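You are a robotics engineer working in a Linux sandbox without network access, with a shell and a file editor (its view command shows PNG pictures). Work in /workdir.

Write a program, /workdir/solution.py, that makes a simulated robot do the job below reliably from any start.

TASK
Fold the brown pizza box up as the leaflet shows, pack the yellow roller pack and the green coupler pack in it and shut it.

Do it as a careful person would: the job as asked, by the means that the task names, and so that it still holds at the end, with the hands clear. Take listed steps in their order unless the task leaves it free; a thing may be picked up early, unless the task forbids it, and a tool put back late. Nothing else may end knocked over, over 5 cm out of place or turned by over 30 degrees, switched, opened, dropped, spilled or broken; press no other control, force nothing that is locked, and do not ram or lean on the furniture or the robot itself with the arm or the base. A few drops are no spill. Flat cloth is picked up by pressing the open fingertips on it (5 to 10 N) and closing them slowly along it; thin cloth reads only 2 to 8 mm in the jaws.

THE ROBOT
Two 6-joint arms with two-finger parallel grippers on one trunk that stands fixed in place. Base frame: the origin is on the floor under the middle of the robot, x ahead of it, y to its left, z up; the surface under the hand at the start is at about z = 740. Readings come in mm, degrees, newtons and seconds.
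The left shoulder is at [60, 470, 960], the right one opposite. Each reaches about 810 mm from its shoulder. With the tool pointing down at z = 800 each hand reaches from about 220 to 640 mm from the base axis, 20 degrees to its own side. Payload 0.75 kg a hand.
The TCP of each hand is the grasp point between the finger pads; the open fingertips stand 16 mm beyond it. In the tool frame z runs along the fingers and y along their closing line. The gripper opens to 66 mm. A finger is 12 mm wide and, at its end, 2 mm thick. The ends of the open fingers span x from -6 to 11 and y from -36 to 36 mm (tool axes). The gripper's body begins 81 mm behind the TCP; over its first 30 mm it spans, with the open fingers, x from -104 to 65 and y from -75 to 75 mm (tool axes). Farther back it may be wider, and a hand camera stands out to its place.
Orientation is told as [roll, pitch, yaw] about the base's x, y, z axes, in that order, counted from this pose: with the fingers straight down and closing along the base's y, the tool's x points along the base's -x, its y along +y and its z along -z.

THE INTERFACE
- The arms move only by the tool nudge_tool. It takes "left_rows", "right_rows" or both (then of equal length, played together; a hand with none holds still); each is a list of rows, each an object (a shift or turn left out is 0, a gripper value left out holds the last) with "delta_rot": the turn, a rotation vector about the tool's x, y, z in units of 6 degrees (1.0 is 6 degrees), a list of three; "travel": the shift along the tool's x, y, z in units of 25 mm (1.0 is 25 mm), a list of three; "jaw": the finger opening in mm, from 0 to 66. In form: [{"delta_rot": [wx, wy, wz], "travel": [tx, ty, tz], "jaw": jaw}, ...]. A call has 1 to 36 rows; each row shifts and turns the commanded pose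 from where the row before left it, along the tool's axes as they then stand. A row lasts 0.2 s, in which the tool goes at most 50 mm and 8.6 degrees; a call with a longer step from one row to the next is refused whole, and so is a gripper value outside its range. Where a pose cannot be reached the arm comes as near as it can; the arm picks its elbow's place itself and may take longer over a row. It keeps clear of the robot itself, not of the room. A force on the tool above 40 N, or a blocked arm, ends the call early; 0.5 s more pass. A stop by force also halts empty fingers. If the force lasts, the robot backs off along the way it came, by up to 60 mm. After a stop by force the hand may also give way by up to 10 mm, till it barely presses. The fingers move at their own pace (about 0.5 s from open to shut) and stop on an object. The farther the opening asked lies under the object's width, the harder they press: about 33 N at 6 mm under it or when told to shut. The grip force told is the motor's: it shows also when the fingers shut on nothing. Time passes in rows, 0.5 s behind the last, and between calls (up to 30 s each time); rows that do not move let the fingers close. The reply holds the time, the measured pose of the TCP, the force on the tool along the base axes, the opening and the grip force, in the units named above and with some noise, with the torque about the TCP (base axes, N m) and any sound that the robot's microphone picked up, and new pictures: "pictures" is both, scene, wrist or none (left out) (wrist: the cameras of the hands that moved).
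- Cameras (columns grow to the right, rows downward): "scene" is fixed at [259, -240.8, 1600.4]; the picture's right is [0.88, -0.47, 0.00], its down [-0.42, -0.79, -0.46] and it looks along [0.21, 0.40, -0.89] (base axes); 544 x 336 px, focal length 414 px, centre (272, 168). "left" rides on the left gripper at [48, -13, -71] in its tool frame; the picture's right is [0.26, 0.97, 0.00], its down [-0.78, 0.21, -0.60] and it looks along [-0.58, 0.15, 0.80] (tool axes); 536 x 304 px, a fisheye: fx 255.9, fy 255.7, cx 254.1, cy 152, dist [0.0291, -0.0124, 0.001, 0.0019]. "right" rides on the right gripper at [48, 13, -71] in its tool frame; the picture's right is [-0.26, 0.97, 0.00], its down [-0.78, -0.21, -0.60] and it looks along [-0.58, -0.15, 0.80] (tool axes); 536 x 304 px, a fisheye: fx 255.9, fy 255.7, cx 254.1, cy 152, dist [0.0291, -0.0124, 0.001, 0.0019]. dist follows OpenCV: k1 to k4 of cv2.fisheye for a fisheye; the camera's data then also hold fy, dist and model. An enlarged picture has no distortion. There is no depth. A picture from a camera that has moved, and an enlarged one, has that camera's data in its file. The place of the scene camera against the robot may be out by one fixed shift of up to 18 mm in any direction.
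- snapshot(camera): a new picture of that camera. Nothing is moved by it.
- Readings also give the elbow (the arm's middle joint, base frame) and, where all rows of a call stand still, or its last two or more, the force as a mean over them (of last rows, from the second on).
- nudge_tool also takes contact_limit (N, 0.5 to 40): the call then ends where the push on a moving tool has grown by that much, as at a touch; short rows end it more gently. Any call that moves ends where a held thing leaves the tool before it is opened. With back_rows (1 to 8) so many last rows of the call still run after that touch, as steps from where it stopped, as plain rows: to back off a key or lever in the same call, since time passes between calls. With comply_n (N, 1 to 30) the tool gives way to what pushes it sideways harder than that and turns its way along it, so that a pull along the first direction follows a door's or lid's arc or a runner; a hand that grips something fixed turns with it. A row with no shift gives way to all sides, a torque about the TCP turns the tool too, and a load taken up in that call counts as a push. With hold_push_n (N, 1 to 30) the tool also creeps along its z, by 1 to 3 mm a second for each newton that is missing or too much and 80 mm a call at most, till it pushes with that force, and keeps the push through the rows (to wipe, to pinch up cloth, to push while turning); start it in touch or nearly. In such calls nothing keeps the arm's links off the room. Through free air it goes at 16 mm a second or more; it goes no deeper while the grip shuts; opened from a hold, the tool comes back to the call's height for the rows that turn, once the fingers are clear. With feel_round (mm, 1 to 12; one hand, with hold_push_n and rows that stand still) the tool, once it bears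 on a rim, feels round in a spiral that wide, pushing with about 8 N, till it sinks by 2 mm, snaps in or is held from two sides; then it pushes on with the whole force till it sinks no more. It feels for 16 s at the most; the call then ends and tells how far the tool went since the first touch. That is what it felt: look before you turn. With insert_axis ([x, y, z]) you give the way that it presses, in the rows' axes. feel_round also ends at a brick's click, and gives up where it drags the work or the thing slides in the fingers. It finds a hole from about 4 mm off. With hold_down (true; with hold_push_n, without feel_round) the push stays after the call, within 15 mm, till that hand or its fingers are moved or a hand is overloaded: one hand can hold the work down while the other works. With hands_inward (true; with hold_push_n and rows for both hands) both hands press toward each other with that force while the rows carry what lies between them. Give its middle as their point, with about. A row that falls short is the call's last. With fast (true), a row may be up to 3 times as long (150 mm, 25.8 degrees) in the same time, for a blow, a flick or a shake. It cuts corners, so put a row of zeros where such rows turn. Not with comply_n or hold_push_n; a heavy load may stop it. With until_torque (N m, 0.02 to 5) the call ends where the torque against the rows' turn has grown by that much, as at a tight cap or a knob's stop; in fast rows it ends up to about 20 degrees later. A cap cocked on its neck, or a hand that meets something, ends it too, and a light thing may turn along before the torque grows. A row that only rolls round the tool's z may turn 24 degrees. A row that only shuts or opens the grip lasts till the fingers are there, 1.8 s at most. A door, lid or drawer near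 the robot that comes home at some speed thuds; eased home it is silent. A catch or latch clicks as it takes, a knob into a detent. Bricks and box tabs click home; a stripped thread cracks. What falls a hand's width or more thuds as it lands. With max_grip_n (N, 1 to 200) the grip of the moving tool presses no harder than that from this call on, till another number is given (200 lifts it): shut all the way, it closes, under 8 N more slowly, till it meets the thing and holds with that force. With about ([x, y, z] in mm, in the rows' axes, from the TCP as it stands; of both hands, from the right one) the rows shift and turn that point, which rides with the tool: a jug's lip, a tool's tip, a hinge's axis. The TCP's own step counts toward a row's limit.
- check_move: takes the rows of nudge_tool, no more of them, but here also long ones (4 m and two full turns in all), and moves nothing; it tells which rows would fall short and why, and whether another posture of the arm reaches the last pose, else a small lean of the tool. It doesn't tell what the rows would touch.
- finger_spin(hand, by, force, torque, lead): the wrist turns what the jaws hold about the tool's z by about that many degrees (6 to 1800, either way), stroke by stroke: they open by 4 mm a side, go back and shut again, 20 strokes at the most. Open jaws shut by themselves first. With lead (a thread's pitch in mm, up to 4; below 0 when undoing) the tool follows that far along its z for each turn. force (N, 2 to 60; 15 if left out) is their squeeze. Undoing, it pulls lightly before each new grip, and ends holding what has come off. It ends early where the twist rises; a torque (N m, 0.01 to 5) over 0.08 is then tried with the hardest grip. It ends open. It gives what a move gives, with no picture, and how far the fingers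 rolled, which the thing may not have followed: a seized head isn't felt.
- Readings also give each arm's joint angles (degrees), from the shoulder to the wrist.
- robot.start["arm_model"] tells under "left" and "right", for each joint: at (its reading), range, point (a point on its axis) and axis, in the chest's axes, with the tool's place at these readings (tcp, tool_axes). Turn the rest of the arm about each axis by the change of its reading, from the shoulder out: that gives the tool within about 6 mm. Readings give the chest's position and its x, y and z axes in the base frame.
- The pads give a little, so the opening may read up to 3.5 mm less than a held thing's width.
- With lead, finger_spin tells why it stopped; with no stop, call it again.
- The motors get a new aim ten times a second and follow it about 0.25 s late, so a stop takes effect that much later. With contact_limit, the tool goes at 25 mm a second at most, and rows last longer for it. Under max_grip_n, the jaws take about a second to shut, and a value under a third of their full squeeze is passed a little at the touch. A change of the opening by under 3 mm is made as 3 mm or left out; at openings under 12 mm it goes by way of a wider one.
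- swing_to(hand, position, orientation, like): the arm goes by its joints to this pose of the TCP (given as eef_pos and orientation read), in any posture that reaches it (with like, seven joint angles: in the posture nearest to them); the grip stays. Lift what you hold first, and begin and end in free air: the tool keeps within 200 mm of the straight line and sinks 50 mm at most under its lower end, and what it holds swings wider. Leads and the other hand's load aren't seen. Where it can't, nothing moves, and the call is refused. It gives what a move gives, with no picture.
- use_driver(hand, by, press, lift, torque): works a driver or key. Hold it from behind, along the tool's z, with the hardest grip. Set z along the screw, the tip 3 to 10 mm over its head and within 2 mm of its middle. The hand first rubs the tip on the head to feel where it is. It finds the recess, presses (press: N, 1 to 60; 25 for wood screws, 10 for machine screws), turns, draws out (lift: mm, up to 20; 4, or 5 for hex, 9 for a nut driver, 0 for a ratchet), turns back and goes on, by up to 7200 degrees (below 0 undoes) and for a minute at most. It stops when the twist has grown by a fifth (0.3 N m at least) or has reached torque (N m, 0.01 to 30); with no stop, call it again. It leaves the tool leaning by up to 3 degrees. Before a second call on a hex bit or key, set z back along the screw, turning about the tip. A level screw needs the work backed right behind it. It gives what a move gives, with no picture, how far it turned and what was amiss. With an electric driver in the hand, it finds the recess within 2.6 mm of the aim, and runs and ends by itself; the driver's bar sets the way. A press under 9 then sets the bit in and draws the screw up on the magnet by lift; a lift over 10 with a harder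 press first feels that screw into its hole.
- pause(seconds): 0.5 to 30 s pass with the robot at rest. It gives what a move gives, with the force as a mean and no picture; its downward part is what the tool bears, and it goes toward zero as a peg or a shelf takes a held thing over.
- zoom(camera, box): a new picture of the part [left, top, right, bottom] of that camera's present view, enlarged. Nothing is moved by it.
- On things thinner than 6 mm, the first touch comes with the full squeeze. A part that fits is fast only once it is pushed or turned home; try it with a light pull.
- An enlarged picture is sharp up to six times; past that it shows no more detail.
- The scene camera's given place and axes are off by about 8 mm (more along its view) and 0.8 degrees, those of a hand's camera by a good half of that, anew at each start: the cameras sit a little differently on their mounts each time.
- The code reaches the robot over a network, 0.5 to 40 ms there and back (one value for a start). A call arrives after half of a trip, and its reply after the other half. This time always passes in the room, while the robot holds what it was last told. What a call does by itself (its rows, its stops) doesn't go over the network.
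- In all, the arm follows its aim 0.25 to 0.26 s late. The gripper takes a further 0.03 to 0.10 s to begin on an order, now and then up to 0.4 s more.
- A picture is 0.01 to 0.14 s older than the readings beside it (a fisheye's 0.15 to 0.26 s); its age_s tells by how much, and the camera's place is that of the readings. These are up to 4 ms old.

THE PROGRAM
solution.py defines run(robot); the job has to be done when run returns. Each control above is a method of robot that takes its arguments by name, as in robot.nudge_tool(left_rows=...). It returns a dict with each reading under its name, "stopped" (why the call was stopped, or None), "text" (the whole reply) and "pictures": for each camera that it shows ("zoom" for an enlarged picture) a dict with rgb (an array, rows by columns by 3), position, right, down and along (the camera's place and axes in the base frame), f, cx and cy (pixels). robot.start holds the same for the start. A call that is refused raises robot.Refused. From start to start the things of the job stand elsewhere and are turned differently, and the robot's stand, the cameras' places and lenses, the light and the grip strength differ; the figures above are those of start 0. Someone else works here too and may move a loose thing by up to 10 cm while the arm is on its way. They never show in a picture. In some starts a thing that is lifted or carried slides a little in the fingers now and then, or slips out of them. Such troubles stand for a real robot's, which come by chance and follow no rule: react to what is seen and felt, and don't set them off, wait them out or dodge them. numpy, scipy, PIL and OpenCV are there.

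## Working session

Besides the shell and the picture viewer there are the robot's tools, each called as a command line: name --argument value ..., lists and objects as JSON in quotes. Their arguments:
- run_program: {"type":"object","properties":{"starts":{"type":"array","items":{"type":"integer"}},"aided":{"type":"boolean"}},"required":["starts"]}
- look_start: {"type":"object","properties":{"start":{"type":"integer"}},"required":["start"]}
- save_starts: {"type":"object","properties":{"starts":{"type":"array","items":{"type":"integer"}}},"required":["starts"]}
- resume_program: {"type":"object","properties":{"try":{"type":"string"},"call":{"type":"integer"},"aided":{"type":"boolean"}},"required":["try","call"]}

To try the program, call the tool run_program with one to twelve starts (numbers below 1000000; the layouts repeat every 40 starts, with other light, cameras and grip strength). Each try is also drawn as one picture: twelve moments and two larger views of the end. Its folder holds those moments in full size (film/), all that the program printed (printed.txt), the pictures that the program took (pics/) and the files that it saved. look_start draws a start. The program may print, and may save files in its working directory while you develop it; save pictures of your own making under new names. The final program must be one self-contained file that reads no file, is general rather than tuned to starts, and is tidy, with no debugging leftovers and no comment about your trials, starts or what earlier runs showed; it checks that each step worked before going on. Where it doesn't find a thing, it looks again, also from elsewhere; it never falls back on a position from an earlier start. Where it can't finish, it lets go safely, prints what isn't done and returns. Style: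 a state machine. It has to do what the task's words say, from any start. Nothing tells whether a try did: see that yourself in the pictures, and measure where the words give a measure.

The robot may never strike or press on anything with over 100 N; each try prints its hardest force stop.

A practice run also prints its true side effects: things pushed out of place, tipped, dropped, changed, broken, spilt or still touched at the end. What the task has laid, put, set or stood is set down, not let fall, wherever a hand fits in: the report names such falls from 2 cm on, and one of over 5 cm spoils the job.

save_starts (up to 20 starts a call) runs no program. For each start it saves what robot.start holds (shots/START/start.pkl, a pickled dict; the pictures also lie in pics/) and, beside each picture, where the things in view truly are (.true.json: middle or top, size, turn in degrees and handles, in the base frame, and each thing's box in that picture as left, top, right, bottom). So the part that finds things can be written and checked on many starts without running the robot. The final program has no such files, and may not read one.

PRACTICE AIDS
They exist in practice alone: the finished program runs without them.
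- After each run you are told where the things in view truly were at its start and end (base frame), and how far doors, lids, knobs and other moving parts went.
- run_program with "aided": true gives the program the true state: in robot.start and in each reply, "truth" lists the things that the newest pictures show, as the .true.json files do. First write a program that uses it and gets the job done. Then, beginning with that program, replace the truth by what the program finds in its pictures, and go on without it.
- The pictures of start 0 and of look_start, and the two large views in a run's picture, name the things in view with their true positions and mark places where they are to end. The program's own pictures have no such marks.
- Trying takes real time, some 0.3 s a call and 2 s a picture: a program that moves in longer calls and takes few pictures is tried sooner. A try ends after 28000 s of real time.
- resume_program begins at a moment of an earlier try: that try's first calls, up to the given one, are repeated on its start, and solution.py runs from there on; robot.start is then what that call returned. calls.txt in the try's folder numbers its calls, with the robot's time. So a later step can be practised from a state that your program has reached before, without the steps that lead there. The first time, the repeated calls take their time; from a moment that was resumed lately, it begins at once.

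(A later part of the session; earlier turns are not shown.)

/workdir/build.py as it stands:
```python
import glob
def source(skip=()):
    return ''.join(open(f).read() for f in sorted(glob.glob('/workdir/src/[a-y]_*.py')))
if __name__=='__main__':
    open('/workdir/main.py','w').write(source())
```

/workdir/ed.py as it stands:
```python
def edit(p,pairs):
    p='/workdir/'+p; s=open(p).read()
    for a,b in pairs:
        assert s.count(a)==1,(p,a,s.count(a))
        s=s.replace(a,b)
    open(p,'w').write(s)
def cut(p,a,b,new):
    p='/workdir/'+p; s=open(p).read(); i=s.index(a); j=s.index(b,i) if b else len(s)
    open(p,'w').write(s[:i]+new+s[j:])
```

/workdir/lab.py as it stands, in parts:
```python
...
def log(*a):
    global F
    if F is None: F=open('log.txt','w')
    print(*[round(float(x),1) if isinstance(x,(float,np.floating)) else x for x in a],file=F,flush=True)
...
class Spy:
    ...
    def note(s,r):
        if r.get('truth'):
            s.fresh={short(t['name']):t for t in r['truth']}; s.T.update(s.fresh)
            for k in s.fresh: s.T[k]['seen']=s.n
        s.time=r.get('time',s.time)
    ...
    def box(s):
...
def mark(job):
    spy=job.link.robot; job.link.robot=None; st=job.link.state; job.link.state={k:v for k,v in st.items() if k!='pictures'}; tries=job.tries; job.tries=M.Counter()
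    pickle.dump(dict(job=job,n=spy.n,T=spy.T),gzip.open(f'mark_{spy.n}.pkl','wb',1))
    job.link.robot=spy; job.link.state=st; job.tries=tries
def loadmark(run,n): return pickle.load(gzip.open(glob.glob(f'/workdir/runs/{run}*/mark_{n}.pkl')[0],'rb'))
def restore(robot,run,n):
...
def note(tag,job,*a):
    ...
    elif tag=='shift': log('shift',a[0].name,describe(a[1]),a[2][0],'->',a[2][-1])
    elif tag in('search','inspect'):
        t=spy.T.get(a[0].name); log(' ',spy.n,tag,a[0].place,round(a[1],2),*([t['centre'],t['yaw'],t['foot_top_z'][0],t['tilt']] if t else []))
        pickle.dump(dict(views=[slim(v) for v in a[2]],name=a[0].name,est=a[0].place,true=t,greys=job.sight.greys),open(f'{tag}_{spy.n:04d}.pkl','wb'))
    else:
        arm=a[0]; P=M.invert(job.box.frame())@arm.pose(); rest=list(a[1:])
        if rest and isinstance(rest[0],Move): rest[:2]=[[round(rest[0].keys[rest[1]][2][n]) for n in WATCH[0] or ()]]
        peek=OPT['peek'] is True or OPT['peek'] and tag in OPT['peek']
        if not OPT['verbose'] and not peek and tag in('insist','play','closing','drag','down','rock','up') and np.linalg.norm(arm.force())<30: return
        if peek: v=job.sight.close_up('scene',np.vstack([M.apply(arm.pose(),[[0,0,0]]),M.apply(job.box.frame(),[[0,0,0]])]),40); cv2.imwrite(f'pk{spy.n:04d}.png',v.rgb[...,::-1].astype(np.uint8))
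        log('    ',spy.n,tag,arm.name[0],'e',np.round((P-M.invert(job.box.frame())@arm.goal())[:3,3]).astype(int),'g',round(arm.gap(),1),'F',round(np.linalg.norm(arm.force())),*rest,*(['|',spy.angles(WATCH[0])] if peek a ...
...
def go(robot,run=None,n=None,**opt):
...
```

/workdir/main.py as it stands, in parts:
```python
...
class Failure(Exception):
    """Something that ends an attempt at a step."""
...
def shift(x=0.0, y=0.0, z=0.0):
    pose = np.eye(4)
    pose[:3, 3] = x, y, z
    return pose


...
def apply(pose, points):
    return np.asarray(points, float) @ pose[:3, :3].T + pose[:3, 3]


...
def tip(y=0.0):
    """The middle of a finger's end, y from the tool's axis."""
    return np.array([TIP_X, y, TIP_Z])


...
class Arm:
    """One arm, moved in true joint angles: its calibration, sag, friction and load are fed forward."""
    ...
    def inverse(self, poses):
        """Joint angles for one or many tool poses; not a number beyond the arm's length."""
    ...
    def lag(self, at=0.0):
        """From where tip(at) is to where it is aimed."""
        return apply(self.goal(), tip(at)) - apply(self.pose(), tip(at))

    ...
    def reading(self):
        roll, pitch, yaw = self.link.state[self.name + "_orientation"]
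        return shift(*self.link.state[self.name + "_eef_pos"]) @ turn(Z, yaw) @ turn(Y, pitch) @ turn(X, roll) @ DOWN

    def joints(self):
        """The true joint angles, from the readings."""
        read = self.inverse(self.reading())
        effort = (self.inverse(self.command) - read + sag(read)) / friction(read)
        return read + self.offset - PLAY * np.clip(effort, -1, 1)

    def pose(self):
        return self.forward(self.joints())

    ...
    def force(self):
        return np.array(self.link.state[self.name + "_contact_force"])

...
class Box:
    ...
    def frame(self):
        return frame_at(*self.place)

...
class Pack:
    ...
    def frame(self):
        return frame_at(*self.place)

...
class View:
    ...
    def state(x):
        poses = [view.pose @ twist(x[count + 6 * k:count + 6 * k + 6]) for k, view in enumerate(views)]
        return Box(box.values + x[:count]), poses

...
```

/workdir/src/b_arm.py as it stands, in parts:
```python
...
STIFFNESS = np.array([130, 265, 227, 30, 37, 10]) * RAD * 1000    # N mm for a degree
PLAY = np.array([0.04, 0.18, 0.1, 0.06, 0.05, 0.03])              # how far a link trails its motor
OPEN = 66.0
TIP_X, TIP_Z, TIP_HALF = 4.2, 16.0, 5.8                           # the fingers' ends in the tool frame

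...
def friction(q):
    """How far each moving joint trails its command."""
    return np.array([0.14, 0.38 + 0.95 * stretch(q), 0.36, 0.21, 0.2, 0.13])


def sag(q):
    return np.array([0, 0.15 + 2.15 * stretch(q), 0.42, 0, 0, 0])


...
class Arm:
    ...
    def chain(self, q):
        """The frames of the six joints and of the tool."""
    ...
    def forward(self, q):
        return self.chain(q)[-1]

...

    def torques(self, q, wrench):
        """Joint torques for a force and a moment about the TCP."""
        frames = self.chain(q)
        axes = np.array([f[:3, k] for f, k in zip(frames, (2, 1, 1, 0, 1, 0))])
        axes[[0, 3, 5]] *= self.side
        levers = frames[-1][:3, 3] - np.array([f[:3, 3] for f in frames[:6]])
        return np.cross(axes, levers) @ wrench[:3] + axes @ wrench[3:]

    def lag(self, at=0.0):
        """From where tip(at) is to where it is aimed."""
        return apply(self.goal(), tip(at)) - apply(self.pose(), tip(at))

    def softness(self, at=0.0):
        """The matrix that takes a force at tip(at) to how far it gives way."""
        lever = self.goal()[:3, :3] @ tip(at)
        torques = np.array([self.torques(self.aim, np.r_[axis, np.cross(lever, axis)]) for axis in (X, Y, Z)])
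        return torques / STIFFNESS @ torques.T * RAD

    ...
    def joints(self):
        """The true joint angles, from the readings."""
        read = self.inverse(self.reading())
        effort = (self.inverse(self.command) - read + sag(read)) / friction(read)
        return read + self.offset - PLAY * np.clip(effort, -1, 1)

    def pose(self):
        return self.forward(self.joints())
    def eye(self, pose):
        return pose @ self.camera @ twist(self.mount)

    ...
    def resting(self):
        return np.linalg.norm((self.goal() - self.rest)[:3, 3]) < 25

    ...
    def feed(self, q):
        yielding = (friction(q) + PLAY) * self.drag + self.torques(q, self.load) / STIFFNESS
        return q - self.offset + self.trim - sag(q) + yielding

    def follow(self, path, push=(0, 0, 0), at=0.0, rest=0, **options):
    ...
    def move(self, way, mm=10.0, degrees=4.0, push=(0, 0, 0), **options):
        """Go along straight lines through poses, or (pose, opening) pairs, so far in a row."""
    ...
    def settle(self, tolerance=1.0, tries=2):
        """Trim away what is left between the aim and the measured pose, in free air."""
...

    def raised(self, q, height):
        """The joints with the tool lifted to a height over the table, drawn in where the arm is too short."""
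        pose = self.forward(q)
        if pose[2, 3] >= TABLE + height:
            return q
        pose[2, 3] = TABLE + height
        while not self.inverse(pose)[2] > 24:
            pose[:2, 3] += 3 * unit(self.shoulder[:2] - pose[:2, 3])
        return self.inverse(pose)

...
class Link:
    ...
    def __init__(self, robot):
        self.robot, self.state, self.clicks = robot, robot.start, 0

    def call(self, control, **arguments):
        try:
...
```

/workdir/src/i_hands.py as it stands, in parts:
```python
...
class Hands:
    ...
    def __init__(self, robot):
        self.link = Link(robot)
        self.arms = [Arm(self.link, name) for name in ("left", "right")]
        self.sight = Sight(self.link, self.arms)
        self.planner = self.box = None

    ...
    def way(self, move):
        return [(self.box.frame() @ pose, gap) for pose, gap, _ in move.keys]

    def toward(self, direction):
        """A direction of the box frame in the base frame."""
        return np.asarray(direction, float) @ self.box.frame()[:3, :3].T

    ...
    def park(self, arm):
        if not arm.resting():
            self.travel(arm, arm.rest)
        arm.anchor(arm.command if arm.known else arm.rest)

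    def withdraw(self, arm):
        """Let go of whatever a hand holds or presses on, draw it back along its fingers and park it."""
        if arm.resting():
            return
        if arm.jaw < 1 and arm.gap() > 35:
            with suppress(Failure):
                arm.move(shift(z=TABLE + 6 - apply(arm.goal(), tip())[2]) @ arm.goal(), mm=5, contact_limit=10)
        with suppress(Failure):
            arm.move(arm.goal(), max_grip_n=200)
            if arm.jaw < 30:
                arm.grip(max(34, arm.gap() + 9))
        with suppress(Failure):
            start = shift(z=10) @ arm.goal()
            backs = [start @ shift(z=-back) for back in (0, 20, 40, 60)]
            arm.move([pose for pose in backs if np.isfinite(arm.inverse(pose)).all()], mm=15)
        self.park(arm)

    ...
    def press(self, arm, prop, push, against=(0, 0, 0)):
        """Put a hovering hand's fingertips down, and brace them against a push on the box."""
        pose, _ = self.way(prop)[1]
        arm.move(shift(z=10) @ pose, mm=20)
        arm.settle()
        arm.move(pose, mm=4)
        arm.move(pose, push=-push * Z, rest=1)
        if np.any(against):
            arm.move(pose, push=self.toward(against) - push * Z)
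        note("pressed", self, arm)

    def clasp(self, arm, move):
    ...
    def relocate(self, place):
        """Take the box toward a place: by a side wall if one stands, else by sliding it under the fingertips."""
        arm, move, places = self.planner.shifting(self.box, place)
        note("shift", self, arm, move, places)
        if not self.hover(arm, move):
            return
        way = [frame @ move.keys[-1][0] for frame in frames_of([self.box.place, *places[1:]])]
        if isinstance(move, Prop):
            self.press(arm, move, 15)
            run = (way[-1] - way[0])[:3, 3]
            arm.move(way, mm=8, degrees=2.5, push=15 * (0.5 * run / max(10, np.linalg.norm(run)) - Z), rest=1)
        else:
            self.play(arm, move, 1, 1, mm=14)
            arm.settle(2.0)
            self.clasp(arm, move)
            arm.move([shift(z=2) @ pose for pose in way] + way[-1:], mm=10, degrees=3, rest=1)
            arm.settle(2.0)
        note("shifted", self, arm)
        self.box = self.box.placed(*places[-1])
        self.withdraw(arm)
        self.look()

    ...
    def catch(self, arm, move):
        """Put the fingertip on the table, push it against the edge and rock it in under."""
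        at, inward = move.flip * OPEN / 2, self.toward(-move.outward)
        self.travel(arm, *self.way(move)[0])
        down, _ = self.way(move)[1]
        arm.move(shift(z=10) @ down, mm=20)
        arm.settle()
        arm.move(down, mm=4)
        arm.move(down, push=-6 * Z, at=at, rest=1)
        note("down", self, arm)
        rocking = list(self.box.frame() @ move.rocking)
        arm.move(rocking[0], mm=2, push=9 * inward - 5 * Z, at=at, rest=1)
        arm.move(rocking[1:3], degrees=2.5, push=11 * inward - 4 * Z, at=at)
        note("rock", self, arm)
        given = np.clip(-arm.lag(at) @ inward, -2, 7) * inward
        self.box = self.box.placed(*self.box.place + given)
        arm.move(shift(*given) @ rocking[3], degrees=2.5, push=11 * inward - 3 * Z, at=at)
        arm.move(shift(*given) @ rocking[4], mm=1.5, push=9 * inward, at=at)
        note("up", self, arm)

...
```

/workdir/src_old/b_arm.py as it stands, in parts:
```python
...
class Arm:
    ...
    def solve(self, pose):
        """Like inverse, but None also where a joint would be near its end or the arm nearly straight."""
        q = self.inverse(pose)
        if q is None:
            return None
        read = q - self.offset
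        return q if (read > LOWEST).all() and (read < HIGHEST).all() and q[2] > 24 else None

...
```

resume_program --try "068_start6" --call 152 --aided true

```text
start 6: the program ran to its end; ended at 808 s after 357 calls; force stops 5, the hardest at 42 N; side effects: none; picture: runs/069_start6/film.png
truly, at the start (base frame, mm): brown pizza box middle [380.0, 126.0, 741.0], turned -5.0 degrees; yellow roller pack middle [556.0, -203.0, 757.0], turned 99.0 degrees; brown pizza box inside top [381.0, 128.0, 743.0], turned -5.0 degrees; green coupler pack middle [447.0, -221.0, 757.0], turned 99.0 degrees; brown pizza box back wall middle [390.0, 234.0, 741.0], turned to -0.0 degrees (shut 90.0, open 0.0); brown pizza box left back ear middle [272.0, 244.0, 741.0], turned to 0.0 degrees (shut 90.0, open 0.0); brown pizza box left side middle [263.0, 136.0, 741.0], turned to -0.0 degrees (shut 90.0, open 0.0); brown pizza box right back ear middle [507.0, 224.0, 741.0], turned to 0.0 degrees (shut 90.0, open 0.0); brown pizza box right side middle [498.0, 117.0, 741.0], turned to 0.0 degrees (shut 90.0, open 0.0); brown pizza box lid middle [398.0, 337.0, 741.0], turned to 0.0 degrees (shut 90.0, open 0.0); brown pizza box front wall middle [371.0, 19.0, 741.0], turned to -0.0 degrees (shut 90.0, open 0.0); brown pizza box left lid wing middle [291.0, 349.0, 741.0], turned to 0.0 degrees (shut 90.0, open 0.0); brown pizza box left front ear middle [254.0, 29.0, 741.0], turned to -0.0 degrees (shut 90.0, open 0.0); brown pizza box right lid wing middle [506.0, 331.0, 741.0], turned to 0.0 degrees (shut 90.0, open 0.0); brown pizza box wall top middle [369.0, -11.0, 741.0], turned to -0.0 degrees (shut 90.0, open 0.0); brown pizza box right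 front ear middle [489.0, 9.0, 741.0], turned to -0.0 degrees (shut 90.0, open 0.0)
truly, at the end (base frame, mm): brown pizza box middle [368.0, 38.0, 742.0], turned -17.0 degrees; yellow roller pack middle [556.0, -203.0, 757.0], turned 99.0 degrees; brown pizza box inside top [368.0, 40.0, 743.0], turned -17.0 degrees; green coupler pack middle [447.0, -221.0, 757.0], turned 99.0 degrees; brown pizza box inner wall middle [319.0, -122.0, 742.0], turned to 0.1 degrees (shut 90.0, open 0.0); small plywood board middle [502.0, -212.0, 744.0], turned 99.0 degrees; brown pizza box wall top middle [327.0, -94.0, 742.0], turned to -0.1 degrees (shut 90.0, open 0.0); cross coupler middle [595.0, -385.0, 753.0], turned -45.0 degrees; teal gear motor middle [595.0, -486.0, 758.0], turned -90.0 degrees; brown pizza box lid flap middle [458.0, 335.0, 742.0], turned to 0.0 degrees (shut 90.0, open 0.0); brown pizza box front wall middle [336.0, -65.0, 742.0], turned to 0.2 degrees (shut 90.0, open 0.0); brown pizza box right front ear middle [403.0, -57.0, 767.0], turned to 84.8 degrees (shut 90.0, open 0.0); brown pizza box left lid wing middle [327.0, 275.0, 742.0], turned to 0.0 degrees (shut 90.0, open 0.0)
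truly, parts that move: brown pizza box back wall turns from 90 (shut) to 0 (open) degrees: -0 at the start, -0.2 to 0.3 on the way, -0 at the end; brown pizza box left back ear turns from 90 (shut) to 0 (open) degrees: 0 at the start, -60.3 to 146.9 on the way, 84.5 at the end; brown pizza box left side turns from 90 (shut) to 0 (open) degrees: -0 at the start, -0 to 155.5 on the way, 89.5 at the end; brown pizza box right back ear turns from 90 (shut) to 0 (open) degrees: 0 at the start, -71.9 to 149.6 on the way, 86.1 at the end; brown pizza box right side turns from 90 (shut) to 0 (open) degrees: 0 at the start, 0 to 159.1 on the way, 91.1 at the end; brown pizza box lid turns from 90 (shut) to 0 (open) degrees: 0 at the start, 0 to 0.1 on the way, 0 at the end; brown pizza box front wall turns from 90 (shut) to 0 (open) degrees: -0 at the start, -0 to 0.5 on the way, 0.2 at the end; brown pizza box left lid wing turns from 90 (shut) to 0 (open) degrees: 0 at the start, 0 to 0 on the way, 0 at the end
While rolling the front wall over: the right hand was stopped: stopped in row 4 (right hand): the force on the tool passed its limit at 40 N (the readings are from after the stop); the commanded pose is now the measured one
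While rolling the front wall over: the right hand was stopped: stopped in row 4 (right hand): the force on the tool passed its limit at 40 N (the readings are from after the stop); the commanded pose is now the measured one
While rolling the front wall over: the left hand was stopped: stopped in row 2 (left hand): the force on the tool passed its limit at 40 N (the readings are from after the stop); the commanded pose is now the measured one
While rolling the front wall over: the right hand was stopped: stopped in row 4 (right hand): the force on the tool passed its limit at 42 N (the readings are from after the stop); the commanded pose is now the measured one
While rolling the front wall over: the right hand was stopped: stopped in row 4 (right hand): the force on the tool passed its limit at 40 N (the readings are from after the stop); the commanded pose is now the measured one
Not done: rolling the front wall over, folding the lid's wings and flap, packing the packs, shutting the lid
```

```bash
cd /workdir && cat runs/069_start6/log.txt | grep -v "^  ! \|TROUBLE" | cut -c1-200
```

```text
== 152 raise_wall NW t 218 0
plan 34.2 [402. 108.  36.] right Lift NW tip[-119  -26    5] z[  1   0 -10] y[10 -2  1] crowd 0.0 hold  tip[40 85  4] z[  0   0 -10] y[ 0 10  0]
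shift left Carry FW tip[ 93 -30  30] z[  0   0 -10] y[10  0  0] [360.  135.9  -2.7] -> [402. 108.  36.]
  155 look [359.8 136.6  -2.7] err [ 2.  -3.6 -0.7] fit 298 
     159 gripped l e [ 1  1 -1] g 1.9 F 10
     160 shifted l e [ 0  1 -1] g 1.9 F 7
  168 look [402.5 107.7  35.8] err [ 1.5 -5.3 -1.2] fit 539 
plan 17.7 [402.5 107.7  35.8] right Lift NW tip[-119  -26    5] z[  1   0 -10] y[10 -2  1] crowd 0.0 hold  tip[40 85  4] z[  0   0 -10] y[ 0 10  0]
  171 look [402.8 108.   36. ] err [ 2.  -4.8 -0.8] fit 276 
     177 pressed l e [ 1  0 -1] g 65.3 F 23
  179 look [402.1 107.4  35.9] err [ 1.3 -5.4 -0.9] fit 291 
  216 look [407.2 110.5  37.1] err [ 2.2 -5.5 -0.9] fit 509 NW=87±0.4 NFE=-26±0.3 NBE=-28±0.5 | NW=89? NFE=-29? NBE=-29?
== 216 fold_ear FFE FBE NFE NBE t 326 146
plan 4.2 [407.2 110.5  37.1] right Carry NFE tip[-110 -111   34] z[  0  -3 -10] y[10 -1  0] crowd 0.0 hold  tip[40 85  4] z[  0   0 -10] y[-5 -9  0]
  219 look [406.9 110.5  37.1] err [ 1.7 -5.1 -1. ] fit 283 
     223 pressed l e [ 0 -1 -1] g 65.9 F 20
  225 look [407.  110.3  37.1] err [ 1.8 -5.3 -1. ] fit 245 
     229 gripped r e [0 2 0] g 2.1 F 12
     231 dwelt r e [-2  2  0] g 2.2 F 11
  245 look [406.6 110.2  36.9] err [ 1.6 -4.8 -1.1] fit 505 NFE=82±1.4 | NFE=85?
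== 245 fold_ear FFE FBE NBE t 379 221
plan 15.3 [406.6 110.2  36.9] left Carry FBE tip[114 108  34] z[  0   0 -10] y[10 -2  0] crowd 0.0 hold  tip[ -40 -108    6] z[  3  -2 -10] y[-5 -9  0]
  248 look [407.  110.7  36.9] err [ 2.  -4.7 -1.1] fit 253 
     253 pressed r e [3 0 2] g 65.9 F 23
  255 look [407.4 111.   37. ] err [ 2.4 -4.6 -0.9] fit 276 
     259 gripped l e [0 0 1] g 1.9 F 9
     261 dwelt l e [1 1 2] g 1.9 F 11
  275 look [407.6 111.   36.9] err [ 1.6 -5.  -1.1] fit 494 FBE=85±0.7 | FBE=86?
== 275 fold_ear FFE NBE t 433 298
plan 23.1 [426.  54.  18.] left Carry NBE tip[-110  111   34] z[  0   3 -10] y[10  1  0] crowd 0.0 hold  tip[  40 -108    6] z[  3   2 -10] y[-5  9  0]
shift left Carry FW tip[93  0 30] z[  0  -3 -10] y[10  0  0] [407.6 111.   36.9] -> [426.  54.  18.]
  278 look [407.3 111.2  36.9] err [ 1.3 -5.  -0.9] fit 297 
     281 gripped l e [-1 -1 -1] g 1.9 F 9
     282 shifted l e [1 2 0] g 1.9 F 14
  290 look [425.7  56.1  18.5] err [ 1.7 -4.9 -0.5] fit 515 
plan 9.0 [425.7  56.1  18.5] left Carry NBE tip[-110  111   34] z[  0   3 -10] y[10  1  0] crowd 0.0 hold  tip[  40 -108    6] z[  3   2 -10] y[-5  9  0]
  293 look [425.7  56.8  18.4] err [ 1.3 -4.2 -0.6] fit 261 
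     298 pressed r e [2 1 1] g 65.9 F 21
  300 look [425.4  55.7  18.7] err [ 0.8 -5.3 -1. ] fit 274 
     306 gripped l e [-2  0  1] g 2.1 F 11
     308 dwelt l e [-1 -2  2] g 2.1 F 9
  322 look [426.4  56.8  18.7] err [ 1.4 -5.2 -1.3] fit 499 NBE=92±8.1 | NBE=85?
== 322 fold_ear FFE t 513 409
plan 24.4 [366.  36. -18.] right Carry FFE tip[ 114 -108   34] z[  0   0 -10] y[-10  -2   0] crowd 0.0 hold  tip[-40  85   4] z[  0   0 -10] y[  0 -10   0]
shift left Carry FW tip[93  0 30] z[ 0 -6 -8] y[-10   0   0] [426.4  56.8  18.7] -> [366.  36. -18.]
  326 look [426.2  56.6  18.7] err [ 0.8 -5.6 -0.8] fit 308 
     329 gripped l e [ 0 -1  1] g 1.9 F 7
     332 shifted l e [1 0 1] g 1.9 F 12
  340 look [366.8  36.2 -17.4] err [ 0.3 -4.3 -0.4] fit 452 
plan 8.3 [366.8  36.2 -17.4] right Carry FFE tip[ 114 -108   34] z[  0   0 -10] y[-10  -2   0] crowd 0.0 hold  tip[-40  85   4] z[  0   0 -10] y[  0 -10   0]
  343 look [366.8  35.7 -17.4] err [ 0.4 -4.9 -0.6] fit 231 
     347 pressed l e [-1  1  0] g 65.0 F 29
  349 look [367.4  34.9 -17.4] err [ 0.6 -5.1 -0.8] fit 213 
     353 gripped r e [ 0  0 -1] g 1.9 F 13
     355 dwelt r e [0 2 2] g 1.9 F 7
  368 look [367.2  34.6 -17.8] err [ 0.3 -4.5 -0.8] fit 438 FFE=85±3.6 | FFE=85
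== 368 raise_front t 599 522
plan 6.6 [367.2  34.6 -17.8] right Lift front,top,inner tip[  -9 -167    5] z[  0   1 -10] y[ 2 10  1] crowd 0.0 hold  tip[ 0 85  4] z[  0   0 -10] y[-5  9  0]
  371 look [367.1  34.5 -17.8] err [ 0.3 -4.7 -0.8] fit 247 
     377 pressed l e [1 0 0] g 65.9 F 27
  379 look [367.2  34.5 -17.8] err [ 0.2 -4.5 -0.7] fit 218 
  396 look [367.   34.4 -17.8] err [ 0.1 -4.6 -0.8] fit 444 front=1±0.9 top=-3±5.6 inner=1±5.7 | front=0 top=-0 inner=0
  399 look [367.4  34.4 -17.8] err [ 0.4 -4.6 -0.8] fit 448 
== 399 raise_front t 645 572
plan 6.6 [367.4  34.4 -17.8] right Lift front,top,inner tip[  -9 -167    5] z[  0   1 -10] y[ 2 10  1] crowd 0.0 hold  tip[ 0 85  4] z[  0   0 -10] y[-5  9  0]
  402 look [367.2  34.3 -17.8] err [ 0.2 -4.7 -0.7] fit 245 
     408 pressed l e [2 1 0] g 65.9 F 25
  410 look [367.1  34.3 -17.8] err [ 0.1 -4.7 -0.7] fit 211 
  426 look [366.8  33.8 -17.8] err [-0.2 -5.2 -0.8] fit 449 front=1±0.9 top=-5±5.6 inner=4±5.6 | front=0 top=-0 inner=0
  429 look [367.3  34.2 -17.8] err [ 0.4 -4.8 -0.8] fit 446 
== 429 raise_front t 690 622
plan 6.6 [367.3  34.2 -17.8] right Lift front,top,inner tip[  -9 -167    5] z[  0   1 -10] y[ 2 10  1] crowd 0.0 hold  tip[ 0 85  4] z[  0   0 -10] y[-5  9  0]
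  432 look [367.5  34.9 -17.8] err [ 0.5 -4.1 -0.7] fit 231 
  444 look [367.7  35.4 -17.8] err [ 0.7 -3.6 -0.8] fit 433 front=1±0.9 top=-6±5.6 inner=3±5.7 | front=0 top=-0 inner=0
  447 look [367.3  34.9 -17.8] err [ 0.3 -4.1 -0.8] fit 441 
== 447 raise_front t 714 648
plan 6.6 [367.3  34.9 -17.8] right Lift front,top,inner tip[  -9 -167    5] z[  0   1 -10] y[ 2 10  1] crowd 0.0 hold  tip[ 0 85  4] z[  0   0 -10] y[-5  9  0]
  450 look [367.1  34.9 -17.8] err [ 0.3 -4.3 -0.8] fit 235 
     456 pressed l e [ 2  0 -1] g 63.7 F 32
  458 look [367.3  34.6 -17.8] err [ 0.3 -4.4 -0.7] fit 225 
  476 look [367.   33.8 -17.8] err [ 0.1 -5.2 -0.8] fit 435 front=1±0.9 top=-4±5.7 inner=3±5.7 | front=0 top=-0 inner=0
  479 look [367.4  34.3 -17.8] err [ 0.5 -4.7 -0.8] fit 441 
== 479 raise_front t 761 700
plan 6.6 [367.4  34.3 -17.8] right Lift front,top,inner tip[  -9 -167    5] z[  0   1 -10] y[ 2 10  1] crowd 0.0 hold  tip[ 0 85  4] z[  0   0 -10] y[-5  9  0]
  482 look [367.3  34.1 -17.8] err [ 0.1 -4.7 -0.8] fit 246 
     488 pressed l e [ 1  1 -1] g 65.4 F 30
  490 look [367.6  33.7 -17.8] err [ 0.2 -4.7 -1. ] fit 210 
  506 look [367.4  33.8 -17.7] err [-0.5 -4.2 -0.7] fit 439 front=0±0.9 top=-3±5.7 inner=4±5.8 | front=0 top=-0 inner=0
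  509 look [367.5  33.4 -17.8] err [-0.4 -4.7 -0.8] fit 440 
END 509 FW=91? FFE=85 FBE=86? NW=90? NFE=85? NBE=84? t 806 750
```

```bash
cd /workdir && grep "^  ! " runs/069_start6/log.txt | cut -c1-100; sed -n '368,400p' runs/069_start6/calls.txt | cut -c1-150; cat o_all.txt | grep -c . ; grep XXX o_all.txt | cut -c1-200
```

```text
  ! 385 nudge_tool stopped in row 4 (right hand): the force on the tool passed its limit at 40 N (th
  ! 415 nudge_tool stopped in row 4 (right hand): the force on the tool passed its limit at 40 N (th
  ! 437 nudge_tool stopped in row 2 (left hand): the force on the tool passed its limit at 40 N (the
  ! 465 nudge_tool stopped in row 4 (right hand): the force on the tool passed its limit at 42 N (th
  ! 495 nudge_tool stopped in row 4 (right hand): the force on the tool passed its limit at 40 N (th
368 599.2 s zoom
369 608.0 s nudge_tool
370 608.0 s zoom
371 608.0 s zoom
372 609.5 s nudge_tool
373 610.2 s nudge_tool
374 610.9 s nudge_tool
375 612.0 s nudge_tool
376 612.9 s nudge_tool
377 613.6 s nudge_tool
378 613.6 s zoom
379 613.7 s zoom
380 620.0 s nudge_tool
381 621.1 s nudge_tool
382 621.8 s nudge_tool
383 623.0 s nudge_tool
384 623.9 s nudge_tool
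385 625.1 s nudge_tool
386 626.0 s nudge_tool
387 627.9 s nudge_tool
388 634.0 s nudge_tool
389 634.8 s swing_to
390 635.5 s nudge_tool
391 637.5 s nudge_tool
392 644.0 s nudge_tool
393 644.7 s swing_to
394 644.8 s zoom
395 644.8 s zoom
396 644.8 s zoom
397 645.9 s zoom
398 645.9 s zoom
399 646.0 s zoom
400 654.1 s nudge_tool
19
```

```bash
cd /workdir && cat > solution.py <<'E'
import sys; sys.path.insert(0,'/workdir')
from lab import *
import lab
old=Arm.send
def send(s,targets,**o):
    try: old(s,targets,**o)
    finally:
        if s.link.robot.n>371: log('      send',s.link.robot.n,s.name,len(targets),'F',s.force(),'M',np.array(s.link.state[s.name+'_moment'])*100,'tip',apply(s.pose(),tip(33)),'lag',s.lag(33),'cmd-read',(s.inverse(s.command)-s.inverse(s.reading()))*10,'drag',s.drag,'q',s.joints().round())
Arm.send=send
def run(robot): go(robot,'069_start6',368,verbose=True,stop=lambda job,name: sum(job.tries.values())>1)
E
```

```text
(no output)
```

resume_program --try "069_start6" --call 368 --aided true

```text
start 6: the program ran to its end; ended at 645 s after 30 calls; force stops 1, the hardest at 41 N; side effects: none; picture: runs/070_start6/film.png
truly, at the start (base frame, mm): brown pizza box middle [380.0, 126.0, 741.0], turned -5.0 degrees; yellow roller pack middle [556.0, -203.0, 757.0], turned 99.0 degrees; brown pizza box inside top [381.0, 128.0, 743.0], turned -5.0 degrees; green coupler pack middle [447.0, -221.0, 757.0], turned 99.0 degrees; brown pizza box back wall middle [390.0, 234.0, 741.0], turned to -0.0 degrees (shut 90.0, open 0.0); brown pizza box left back ear middle [272.0, 244.0, 741.0], turned to 0.0 degrees (shut 90.0, open 0.0); brown pizza box left side middle [263.0, 136.0, 741.0], turned to -0.0 degrees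 (shut 90.0, open 0.0); brown pizza box right back ear middle [507.0, 224.0, 741.0], turned to 0.0 degrees (shut 90.0, open 0.0); brown pizza box right side middle [498.0, 117.0, 741.0], turned to 0.0 degrees (shut 90.0, open 0.0); brown pizza box lid middle [398.0, 337.0, 741.0], turned to 0.0 degrees (shut 90.0, open 0.0); brown pizza box front wall middle [371.0, 19.0, 741.0], turned to -0.0 degrees (shut 90.0, open 0.0); brown pizza box left lid wing middle [291.0, 349.0, 741.0], turned to 0.0 degrees (shut 90.0, open 0.0); brown pizza box left front ear middle [254.0, 29.0, 741.0], turned to -0.0 degrees (shut 90.0, open 0.0); brown pizza box right lid wing middle [506.0, 331.0, 741.0], turned to 0.0 degrees (shut 90.0, open 0.0); brown pizza box wall top middle [369.0, -11.0, 741.0], turned to -0.0 degrees (shut 90.0, open 0.0); brown pizza box right front ear middle [489.0, 9.0, 741.0], turned to -0.0 degrees (shut 90.0, open 0.0)
truly, at the end (base frame, mm): brown pizza box middle [367.0, 39.0, 742.0], turned -17.0 degrees; yellow roller pack middle [556.0, -203.0, 757.0], turned 99.0 degrees; brown pizza box inside top [367.0, 41.0, 743.0], turned -17.0 degrees; green coupler pack middle [447.0, -221.0, 757.0], turned 99.0 degrees; brown pizza box inner wall middle [318.0, -121.0, 742.0], turned to 0.1 degrees (shut 90.0, open 0.0); small plywood board middle [502.0, -212.0, 744.0], turned 99.0 degrees; brown pizza box wall top middle [327.0, -93.0, 742.0], turned to -0.1 degrees (shut 90.0, open 0.0); cross coupler middle [595.0, -385.0, 753.0], turned -45.0 degrees; teal gear motor middle [595.0, -486.0, 758.0], turned -90.0 degrees; brown pizza box lid flap middle [457.0, 335.0, 742.0], turned to 0.0 degrees (shut 90.0, open 0.0); brown pizza box front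 wall middle [336.0, -65.0, 742.0], turned to 0.2 degrees (shut 90.0, open 0.0); brown pizza box right front ear middle [403.0, -56.0, 767.0], turned to 84.9 degrees (shut 90.0, open 0.0); brown pizza box left lid wing middle [327.0, 276.0, 742.0], turned to 0.0 degrees (shut 90.0, open 0.0)
truly, parts that move: brown pizza box back wall turns from 90 (shut) to 0 (open) degrees: -0 at the start, -0.2 to 0.3 on the way, -0 at the end; brown pizza box left back ear turns from 90 (shut) to 0 (open) degrees: 0 at the start, -60.3 to 146.9 on the way, 84.5 at the end; brown pizza box left side turns from 90 (shut) to 0 (open) degrees: -0 at the start, -0 to 155.5 on the way, 89.5 at the end; brown pizza box right back ear turns from 90 (shut) to 0 (open) degrees: 0 at the start, -36.1 to 149.6 on the way, 86.2 at the end; brown pizza box right side turns from 90 (shut) to 0 (open) degrees: 0 at the start, 0 to 92 on the way, 91.2 at the end; brown pizza box lid turns from 90 (shut) to 0 (open) degrees: 0 at the start, 0 to 0.1 on the way, 0 at the end; brown pizza box front wall turns from 90 (shut) to 0 (open) degrees: -0 at the start, -0 to 0.5 on the way, 0.2 at the end; brown pizza box left lid wing turns from 90 (shut) to 0 (open) degrees: 0 at the start, 0 to 0 on the way, 0 at the end
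While rolling the front wall over: the right hand was stopped: stopped in row 4 (right hand): the force on the tool passed its limit at 41 N (the readings are from after the stop); the commanded pose is now the measured one
```

```bash
cd /workdir && cat runs/070_start6/log.txt | cut -c1-240 | head -34
```

```text
== 368 raise_front t 599 0
plan 6.6 [367.2  34.6 -17.8] right Lift front,top,inner tip[  -9 -167    5] z[  0   1 -10] y[ 2 10  1] crowd 0.0 hold  tip[ 0 85  4] z[  0   0 -10] y[-5  9  0]
  371 look [367.1  34.5 -17.8] err [ 0.3 -4.7 -0.8] fit 235 
      send 372 left 3 F [ 1.1 -1.4  4.4] M [13. 22.  5.] tip [385.3 145.4 755.6] lag [ 0.7  2.3 -1.6] cmd-read [-2.1 -1.7 -0.4 -0.1 -1.7  0.8] drag [ 0.   1.   0.9  0.  -1.   0.1] q [47. 42. 84.  0. 54. 59.]
      send 373 left 1 F [-1.1  0.8  3.5] M [ 1. -4. -1.] tip [386.8 149.5 752.3] lag [-0.8 -1.8  1.7] cmd-read [-1.  -3.4 -1.7 -0.3 -0.2  3.3] drag [-0.8  1.   0.9  0.  -1.   0.8] q [46. 42. 84.  0. 54. 58.]
      send 374 left 1 F [ 0.2  0.  -5.6] M [-20.  -9.   6.] tip [384.7 149.5 751.4] lag [ 1.3 -1.8  2.6] cmd-read [  0.7 -20.7  -7.8   0.4   1.2  -0.8] drag [ 0.8 -0.8 -0.8  0.   0.8  1. ] q [46. 42. 84. -0. 55. 59.]
      send 375 left 3 F [-0.5  0.8  3.7] M [16. 17.  2.] tip [386.2 145.9 744.3] lag [-0.1  1.8 -0.3] cmd-read [-1.2 -3.4 -2.2 -1.4 -1.  -0.9] drag [ 0.   1.   0.1  0.  -1.   0. ] q [46. 43. 83.  0. 53. 59.]
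      send 376 left 2 F [-1.  -0.1 24.3] M [-62.  -1.   3.] tip [386.6 146.4 743. ] lag [-0.5  1.3  1. ] cmd-read [-0.8 16.   9.7 -1.8 -0.6  0. ] drag [ 0.   1.   0.1  0.  -1.   0. ] q [46. 43. 83.  0. 53. 59.]
      send 377 left 1 F [ 3.2  0.8 27.7] M [109.  46. -15.] tip [387.2 147.1 743. ] lag [-1.1  0.6  1. ] cmd-read [ 9.8 15.4  6.3  9.5 -7.5  4.3] drag [ 0.   1.   0.1  0.  -1.   0. ] q [46. 43. 84.  0. 53. 58.]
     377 pressed l e [ 1  0 -1] g 65.9 F 28
  379 look [367.1  34.4 -17.8] err [ 0.3 -4.8 -0.8] fit 211 
      send 380 right 28 F [0.4 1.8 3.5] M [-10.  17.  -6.] tip [ 319.5 -101.2  809. ] lag [ 0.  -1.1  0.2] cmd-read [-1.2 -2.5 -1.4  2.1  1.5 -4.6] drag [ 0.   1.   1.   0.6 -1.  -0.7] q [ 53.  21. 110.   2.  40.  80.]
      send 381 right 3 F [-4.2 -5.8  3.6] M [-13.  13.  -8.] tip [323.5 -93.2 759.4] lag [-0.9  0.5 -0.2] cmd-read [ 1.7 -1.9 -8.9  2.  -0.2 -1.9] drag [ 0.7  1.  -1.   0.4 -1.   0.3] q [ 53.  29. 109.   2.  34.  80.]
      send 382 right 3 F [-6.5 -8.4 11.5] M [-35.  12.   5.] tip [322.9 -93.6 751.1] lag [-0.4  0.9 -1.9] cmd-read [ 0.4  0.4 -4.   3.2 -7.  -4.5] drag [ 0.   1.  -0.   0.8 -1.  -0.8] q [ 53.  30. 109.   2.  33.  80.]
      send 383 right 2 F [-3.2 -4.  19.7] M [-94.  47.  10.] tip [323.2 -93.1 751.4] lag [-0.7  0.4 -2.2] cmd-read [ 0.4  5.8 -1.7  2.7 -5.9 -4.5] drag [ 0.   1.  -0.   0.8 -1.  -0.8] q [ 53.  30. 109.   2.  33.  80.]
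     383 down r e [1 0 2] g 65.9 F 20
  ! 384 nudge_tool stopped in row 4 (right hand): the force on the tool passed its limit at 41 N (the readings are from after the stop); the commanded pose is now the measured one
      send 384 right 5 F [3.3 3.4 0.2] M [  8.   3. -13.] tip [325.7 -90.8 750.3] lag [0. 0. 0.] cmd-read [ 0.  -8.6 -3.6 -0.  -0.   0. ] drag [ 1.   1.  -1.  -0.9  1.   1. ] q [ 53.  31. 108.   2.  33.  81.]
      send 385 right 1 F [-3.3 -4.4  3.3] M [17. -7.  0.] tip [324.1 -92.2 750.8] lag [ 1.7  1.3 -0.5] cmd-read [ 2.2 -0.7 -9.  -5.4 -1.9 10.4] drag [ 1.   1.  -1.  -0.9  1.   1. ] q [ 53.  31. 108.   2.  33.  80.]
      send 386 right 7 F [ 0.3  2.6 -5.2] M [14. -7. -2.] tip [ 319.8 -101.5  818.5] lag [1.8 3.3 1.2] cmd-read [  0.3 -16.6  -8.5  -0.5  -2.2   4.3] drag [-0.3 -1.  -0.5 -0.4  1.   0.3] q [ 53.  21. 109.   1.  43.  81.]
      send 387 right 28 F [5.6 0.3 0.2] M [-14. -12.  -4.] tip [ 246.1 -396.6 1004.8] lag [-0.1  3.  -2.3] cmd-read [  0.1 -13.2   7.    9.5  -4.8  -3.3] drag [-1. -1.  1.  1.  1. -1.] q [ -10.  -29.  130.   33.   81. -111.]
      send 389 left 1 F [ 2.5 -3.7 -4.1] M [10. 16.  5.] tip [395.9 151.1 753.1] lag [-9.9 -3.4 -9.1] cmd-read [ 7.4  7.7 -2.9  5.9 -1.7  4.4] drag [ 0.   1.   0.1  0.  -1.   0. ] q [45. 42. 84. -1. 53. 58.]
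      send 390 left 7 F [ 1.4 -1.3 -6.4] M [-17. -14.   3.] tip [400.7 148.5 841.6] lag [-14.7  -0.8 -27.6] cmd-read [ 8.   4.7  0.1  8.7 -3.7  4. ] drag [ 0. -1. -1.  0.  1.  0.] q [45. 33. 81. -1. 63. 58.]
      send 391 left 30 F [ 5.2  6.8 -0.2] M [22. -4.  7.] tip [ 322.8  627.5 1011. ] lag [ -3.8  -6.9 -10.4] cmd-read [ 15.7 -21.6  18.2 -18.4 -10.4  14.9] drag [-1.  -1.   1.   0.9  1.  -1. ] q [ -52.   -5.  108.   23.   95. -147.]
  395 look [366.8  34.  -17.8] err [-0.1 -5.  -0.8] fit 448 front=1±0.9 top=-2±5.6 inner=2±5.7 | front=0 top=-0 inner=0
TROUBLE the right hand was stopped: stopped in row 4 (right hand): the force on the tool passed its limit at 41 N (the readings are from after the stop); the commanded pose is now the measured one
  398 look [367.3  34.3 -17.8] err [ 0.3 -4.7 -0.8] fit 446 
== 398 raise_front t 644 54
stopped
END 398 FW=91? FFE=85 FBE=86? NW=90? NFE=85? NBE=84? t 644 54
```

```bash
cd /workdir && python3 - <<'E'
from ed import *
cut('src/b_arm.py','    def torques(self, q, wrench):','    def lag(','''    def leverage(self, q):
        """The matrix that takes a force and a moment about the TCP to the joints' torques."""
        frames = self.chain(q)
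        axes = np.array([f[:3, k] for f, k in zip(frames, (2, 1, 1, 0, 1, 0))])
        axes[[0, 3, 5]] *= self.side
        return np.c_[np.cross(axes, frames[-1][:3, 3] - np.array([f[:3, 3] for f in frames[:6]])), axes]

''')
edit('src/b_arm.py',[
("""        torques = np.array([self.torques(self.aim, np.r_[axis, np.cross(lever, axis)]) for axis in (X, Y, Z)])
""","""        torques = np.c_[np.eye(3), np.cross(lever, np.eye(3))] @ self.leverage(self.aim).T
"""),
("""        yielding = (friction(q) + PLAY) * self.drag + self.torques(q, self.load) / STIFFNESS
        return q - self.offset + self.trim - sag(q) + yielding
""","""        \"\"\"The command for joint angles, eased where friction and load together would read too much force.\"\"\"
        leverage = self.leverage(q)
        torques = (friction(q) + PLAY) * self.drag * STIFFNESS + leverage @ self.load
        felt = np.linalg.norm(np.linalg.solve(leverage, torques)[:3])
        return q - self.offset + self.trim - sag(q) + torques / STIFFNESS / max(1.0, felt / MOST_FELT)
"""),
("OPEN = 66.0\n","MOST_FELT = 29.0\nOPEN = 66.0\n"),
("""                read = self.inverse(self.reading())
                self.command = self.forward(read - 0.85 * sag(read))
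                self.aim, self.load, self.known = self.joints(), np.zeros(6), False
                raise Failure(f"the {self.name} hand was stopped: {reply['stopped']}")
""","""                for arm in self.link.arms:
                    arm.slacken()
                raise Failure(f"the {self.name} hand was stopped: {reply['stopped']}")

    def slacken(self):
        \"\"\"Take the measured pose for the commanded one, as the robot does at a stop.\"\"\"
        read = self.inverse(self.reading())
        self.command = self.forward(read - 0.85 * sag(read))
        self.aim, self.load, self.known = self.joints(), np.zeros(6), False
"""),
("""        self.robot, self.state, self.clicks = robot, robot.start, 0
""","""        self.robot, self.state, self.clicks = robot, robot.start, 0
        self.arms = [Arm(self, name) for name in ("left", "right")]
"""),
("""    def raised(self, q, height):""","""    def touch_down(self, pose, push, at=0.0):
        \"\"\"Put tip(at) down on the table in a pose; returns the shift from that pose to where it meets the table.\"\"\"
        self.move(shift(z=10) @ pose, mm=20)
        self.settle()
        self.move([pose] * 3, mm=4, push=np.outer((0, 0.5, 1), -push * Z), at=at, rest=1)
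        return shift(z=np.clip(-self.lag(at)[2], -3, 5))

    def raised(self, q, height):""")])
edit('src/i_hands.py',[
("""        self.arms = [Arm(self.link, name) for name in ("left", "right")]
""","""        self.arms = self.link.arms
"""),
("""        if arm.resting():
            return
        if arm.jaw < 1""","""        if arm.resting():
            return None if arm.known else self.park(arm)
        if arm.jaw < 1"""),
("""        arm.move(shift(z=10) @ pose, mm=20)
        arm.settle()
        arm.move(pose, mm=4)
        arm.move(pose, push=-push * Z, rest=1)
        if np.any(against):
            arm.move(pose, push=self.toward(against) - push * Z)
        note("pressed", self, arm)
""","""        level = arm.touch_down(pose, 8)
        arm.move([level @ pose] * 3, push=self.toward(np.outer((0, 0, 1), against)) - push * Z)
        note("pressed", self, arm, level[2, 3])
        return level
"""),
("""            self.press(arm, move, 15)
            run = (way[-1] - way[0])[:3, 3]
            arm.move(way, mm=8,""","""            level, run = self.press(arm, move, 15), (way[-1] - way[0])[:3, 3]
            arm.move(list(level @ way), mm=8,"""),
("""        down, _ = self.way(move)[1]
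        arm.move(shift(z=10) @ down, mm=20)
        arm.settle()
        arm.move(down, mm=4)
        arm.move(down, push=-6 * Z, at=at, rest=1)
        note("down", self, arm)
        rocking = list(self.box.frame() @ move.rocking)
""","""        level = arm.touch_down(self.way(move)[1][0], 6, at)
        note("down", self, arm, level[2, 3])
        rocking = list(level @ self.box.frame() @ move.rocking)
""")])
edit('lab.py',[("job.link.robot=spy\n    if 'left","job.link.robot=spy; job.link.arms=job.arms\n    if 'left"),
("if not OPT['verbose'] and not peek and tag in('insist','play','closing','drag','down','rock','up')","if not OPT['verbose'] and not peek and tag in('insist','play','closing')")])
E
grep -n "torques(" src/*.py; cat > solution.py <<'E'
import sys; sys.path.insert(0,'/workdir')
from lab import *
def run(robot): go(robot,'069_start6',368,verbose=False,stop=lambda job,name: sum(job.tries.values())>16 or max(job.tries.values())>3)
E
(nohup sh -c 'sleep 100; top -b -n 3 -d 5 | grep -A8 "PID USER" > top.txt' >/dev/null 2>&1 &) ; grep -c . o_all.txt;  grep XXX o_all.txt | cut -c1-200
```

```text
32
```

resume_program --try "069_start6" --call 368 --aided true

```text
start 6: the program ran to its end; ended at 1380 s after 463 calls; force stops 0; side effects: none; picture: runs/071_start6/film.png
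truly, at the start (base frame, mm): brown pizza box middle [380.0, 126.0, 741.0], turned -5.0 degrees; yellow roller pack middle [556.0, -203.0, 757.0], turned 99.0 degrees; brown pizza box inside top [381.0, 128.0, 743.0], turned -5.0 degrees; green coupler pack middle [447.0, -221.0, 757.0], turned 99.0 degrees; brown pizza box back wall middle [390.0, 234.0, 741.0], turned to -0.0 degrees (shut 90.0, open 0.0); brown pizza box left back ear middle [272.0, 244.0, 741.0], turned to 0.0 degrees (shut 90.0, open 0.0); brown pizza box left side middle [263.0, 136.0, 741.0], turned to -0.0 degrees (shut 90.0, open 0.0); brown pizza box right back ear middle [507.0, 224.0, 741.0], turned to 0.0 degrees (shut 90.0, open 0.0); brown pizza box right side middle [498.0, 117.0, 741.0], turned to 0.0 degrees (shut 90.0, open 0.0); brown pizza box lid middle [398.0, 337.0, 741.0], turned to 0.0 degrees (shut 90.0, open 0.0); brown pizza box front wall middle [371.0, 19.0, 741.0], turned to -0.0 degrees (shut 90.0, open 0.0); brown pizza box left lid wing middle [291.0, 349.0, 741.0], turned to 0.0 degrees (shut 90.0, open 0.0); brown pizza box left front ear middle [254.0, 29.0, 741.0], turned to -0.0 degrees (shut 90.0, open 0.0); brown pizza box right lid wing middle [506.0, 331.0, 741.0], turned to 0.0 degrees (shut 90.0, open 0.0); brown pizza box wall top middle [369.0, -11.0, 741.0], turned to -0.0 degrees (shut 90.0, open 0.0); brown pizza box right front ear middle [489.0, 9.0, 741.0], turned to -0.0 degrees (shut 90.0, open 0.0)
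truly, at the end (base frame, mm): brown pizza box middle [365.0, 19.0, 741.0], turned 0.0 degrees; yellow roller pack middle [556.0, -203.0, 757.0], turned 99.0 degrees; green coupler pack middle [447.0, -221.0, 757.0], turned 99.0 degrees; small plywood board middle [502.0, -212.0, 744.0], turned 99.0 degrees; cross coupler middle [595.0, -385.0, 753.0], turned -45.0 degrees; brown pizza box lid flap middle [363.0, 233.0, 909.0], turned to 64.9 degrees (shut 90.0, open 0.0); brown pizza box wall top middle [366.0, -60.0, 795.0], turned to 89.1 degrees (shut 90.0, open 0.0); teal gear motor middle [595.0, -486.0, 758.0], turned -90.0 degrees; brown pizza box front wall middle [366.0, -63.0, 768.0], turned to 89.5 degrees (shut 90.0, open 0.0)
truly, parts that move: brown pizza box back wall turns from 90 (shut) to 0 (open) degrees: -0 at the start, -2.1 to 90.5 on the way, 34.4 at the end; brown pizza box left back ear turns from 90 (shut) to 0 (open) degrees: 0 at the start, 0 to 86.7 on the way, 84.9 at the end; brown pizza box left side turns from 90 (shut) to 0 (open) degrees: -0 at the start, -0 to 90.1 on the way, 89.4 at the end; brown pizza box right back ear turns from 90 (shut) to 0 (open) degrees: 0 at the start, 0 to 88.5 on the way, 86.2 at the end; brown pizza box right side turns from 90 (shut) to 0 (open) degrees: 0 at the start, 0 to 91.2 on the way, 89.9 at the end; brown pizza box lid turns from 90 (shut) to 0 (open) degrees: 0 at the start, 0 to 35 on the way, 15.6 at the end; brown pizza box front wall turns from 90 (shut) to 0 (open) degrees: -0 at the start, -0 to 90.5 on the way, 89.5 at the end; brown pizza box left lid wing turns from 90 (shut) to 0 (open) degrees: 0 at the start, 0 to 159.5 on the way, 93.3 at the end
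While folding the lid's wings and flap: the jaws missed the far wing
While packing the packs: the yellow roller pack is not under the hand
While packing the packs: the yellow roller pack is not under the hand
While packing the packs: the yellow roller pack is not under the hand
```

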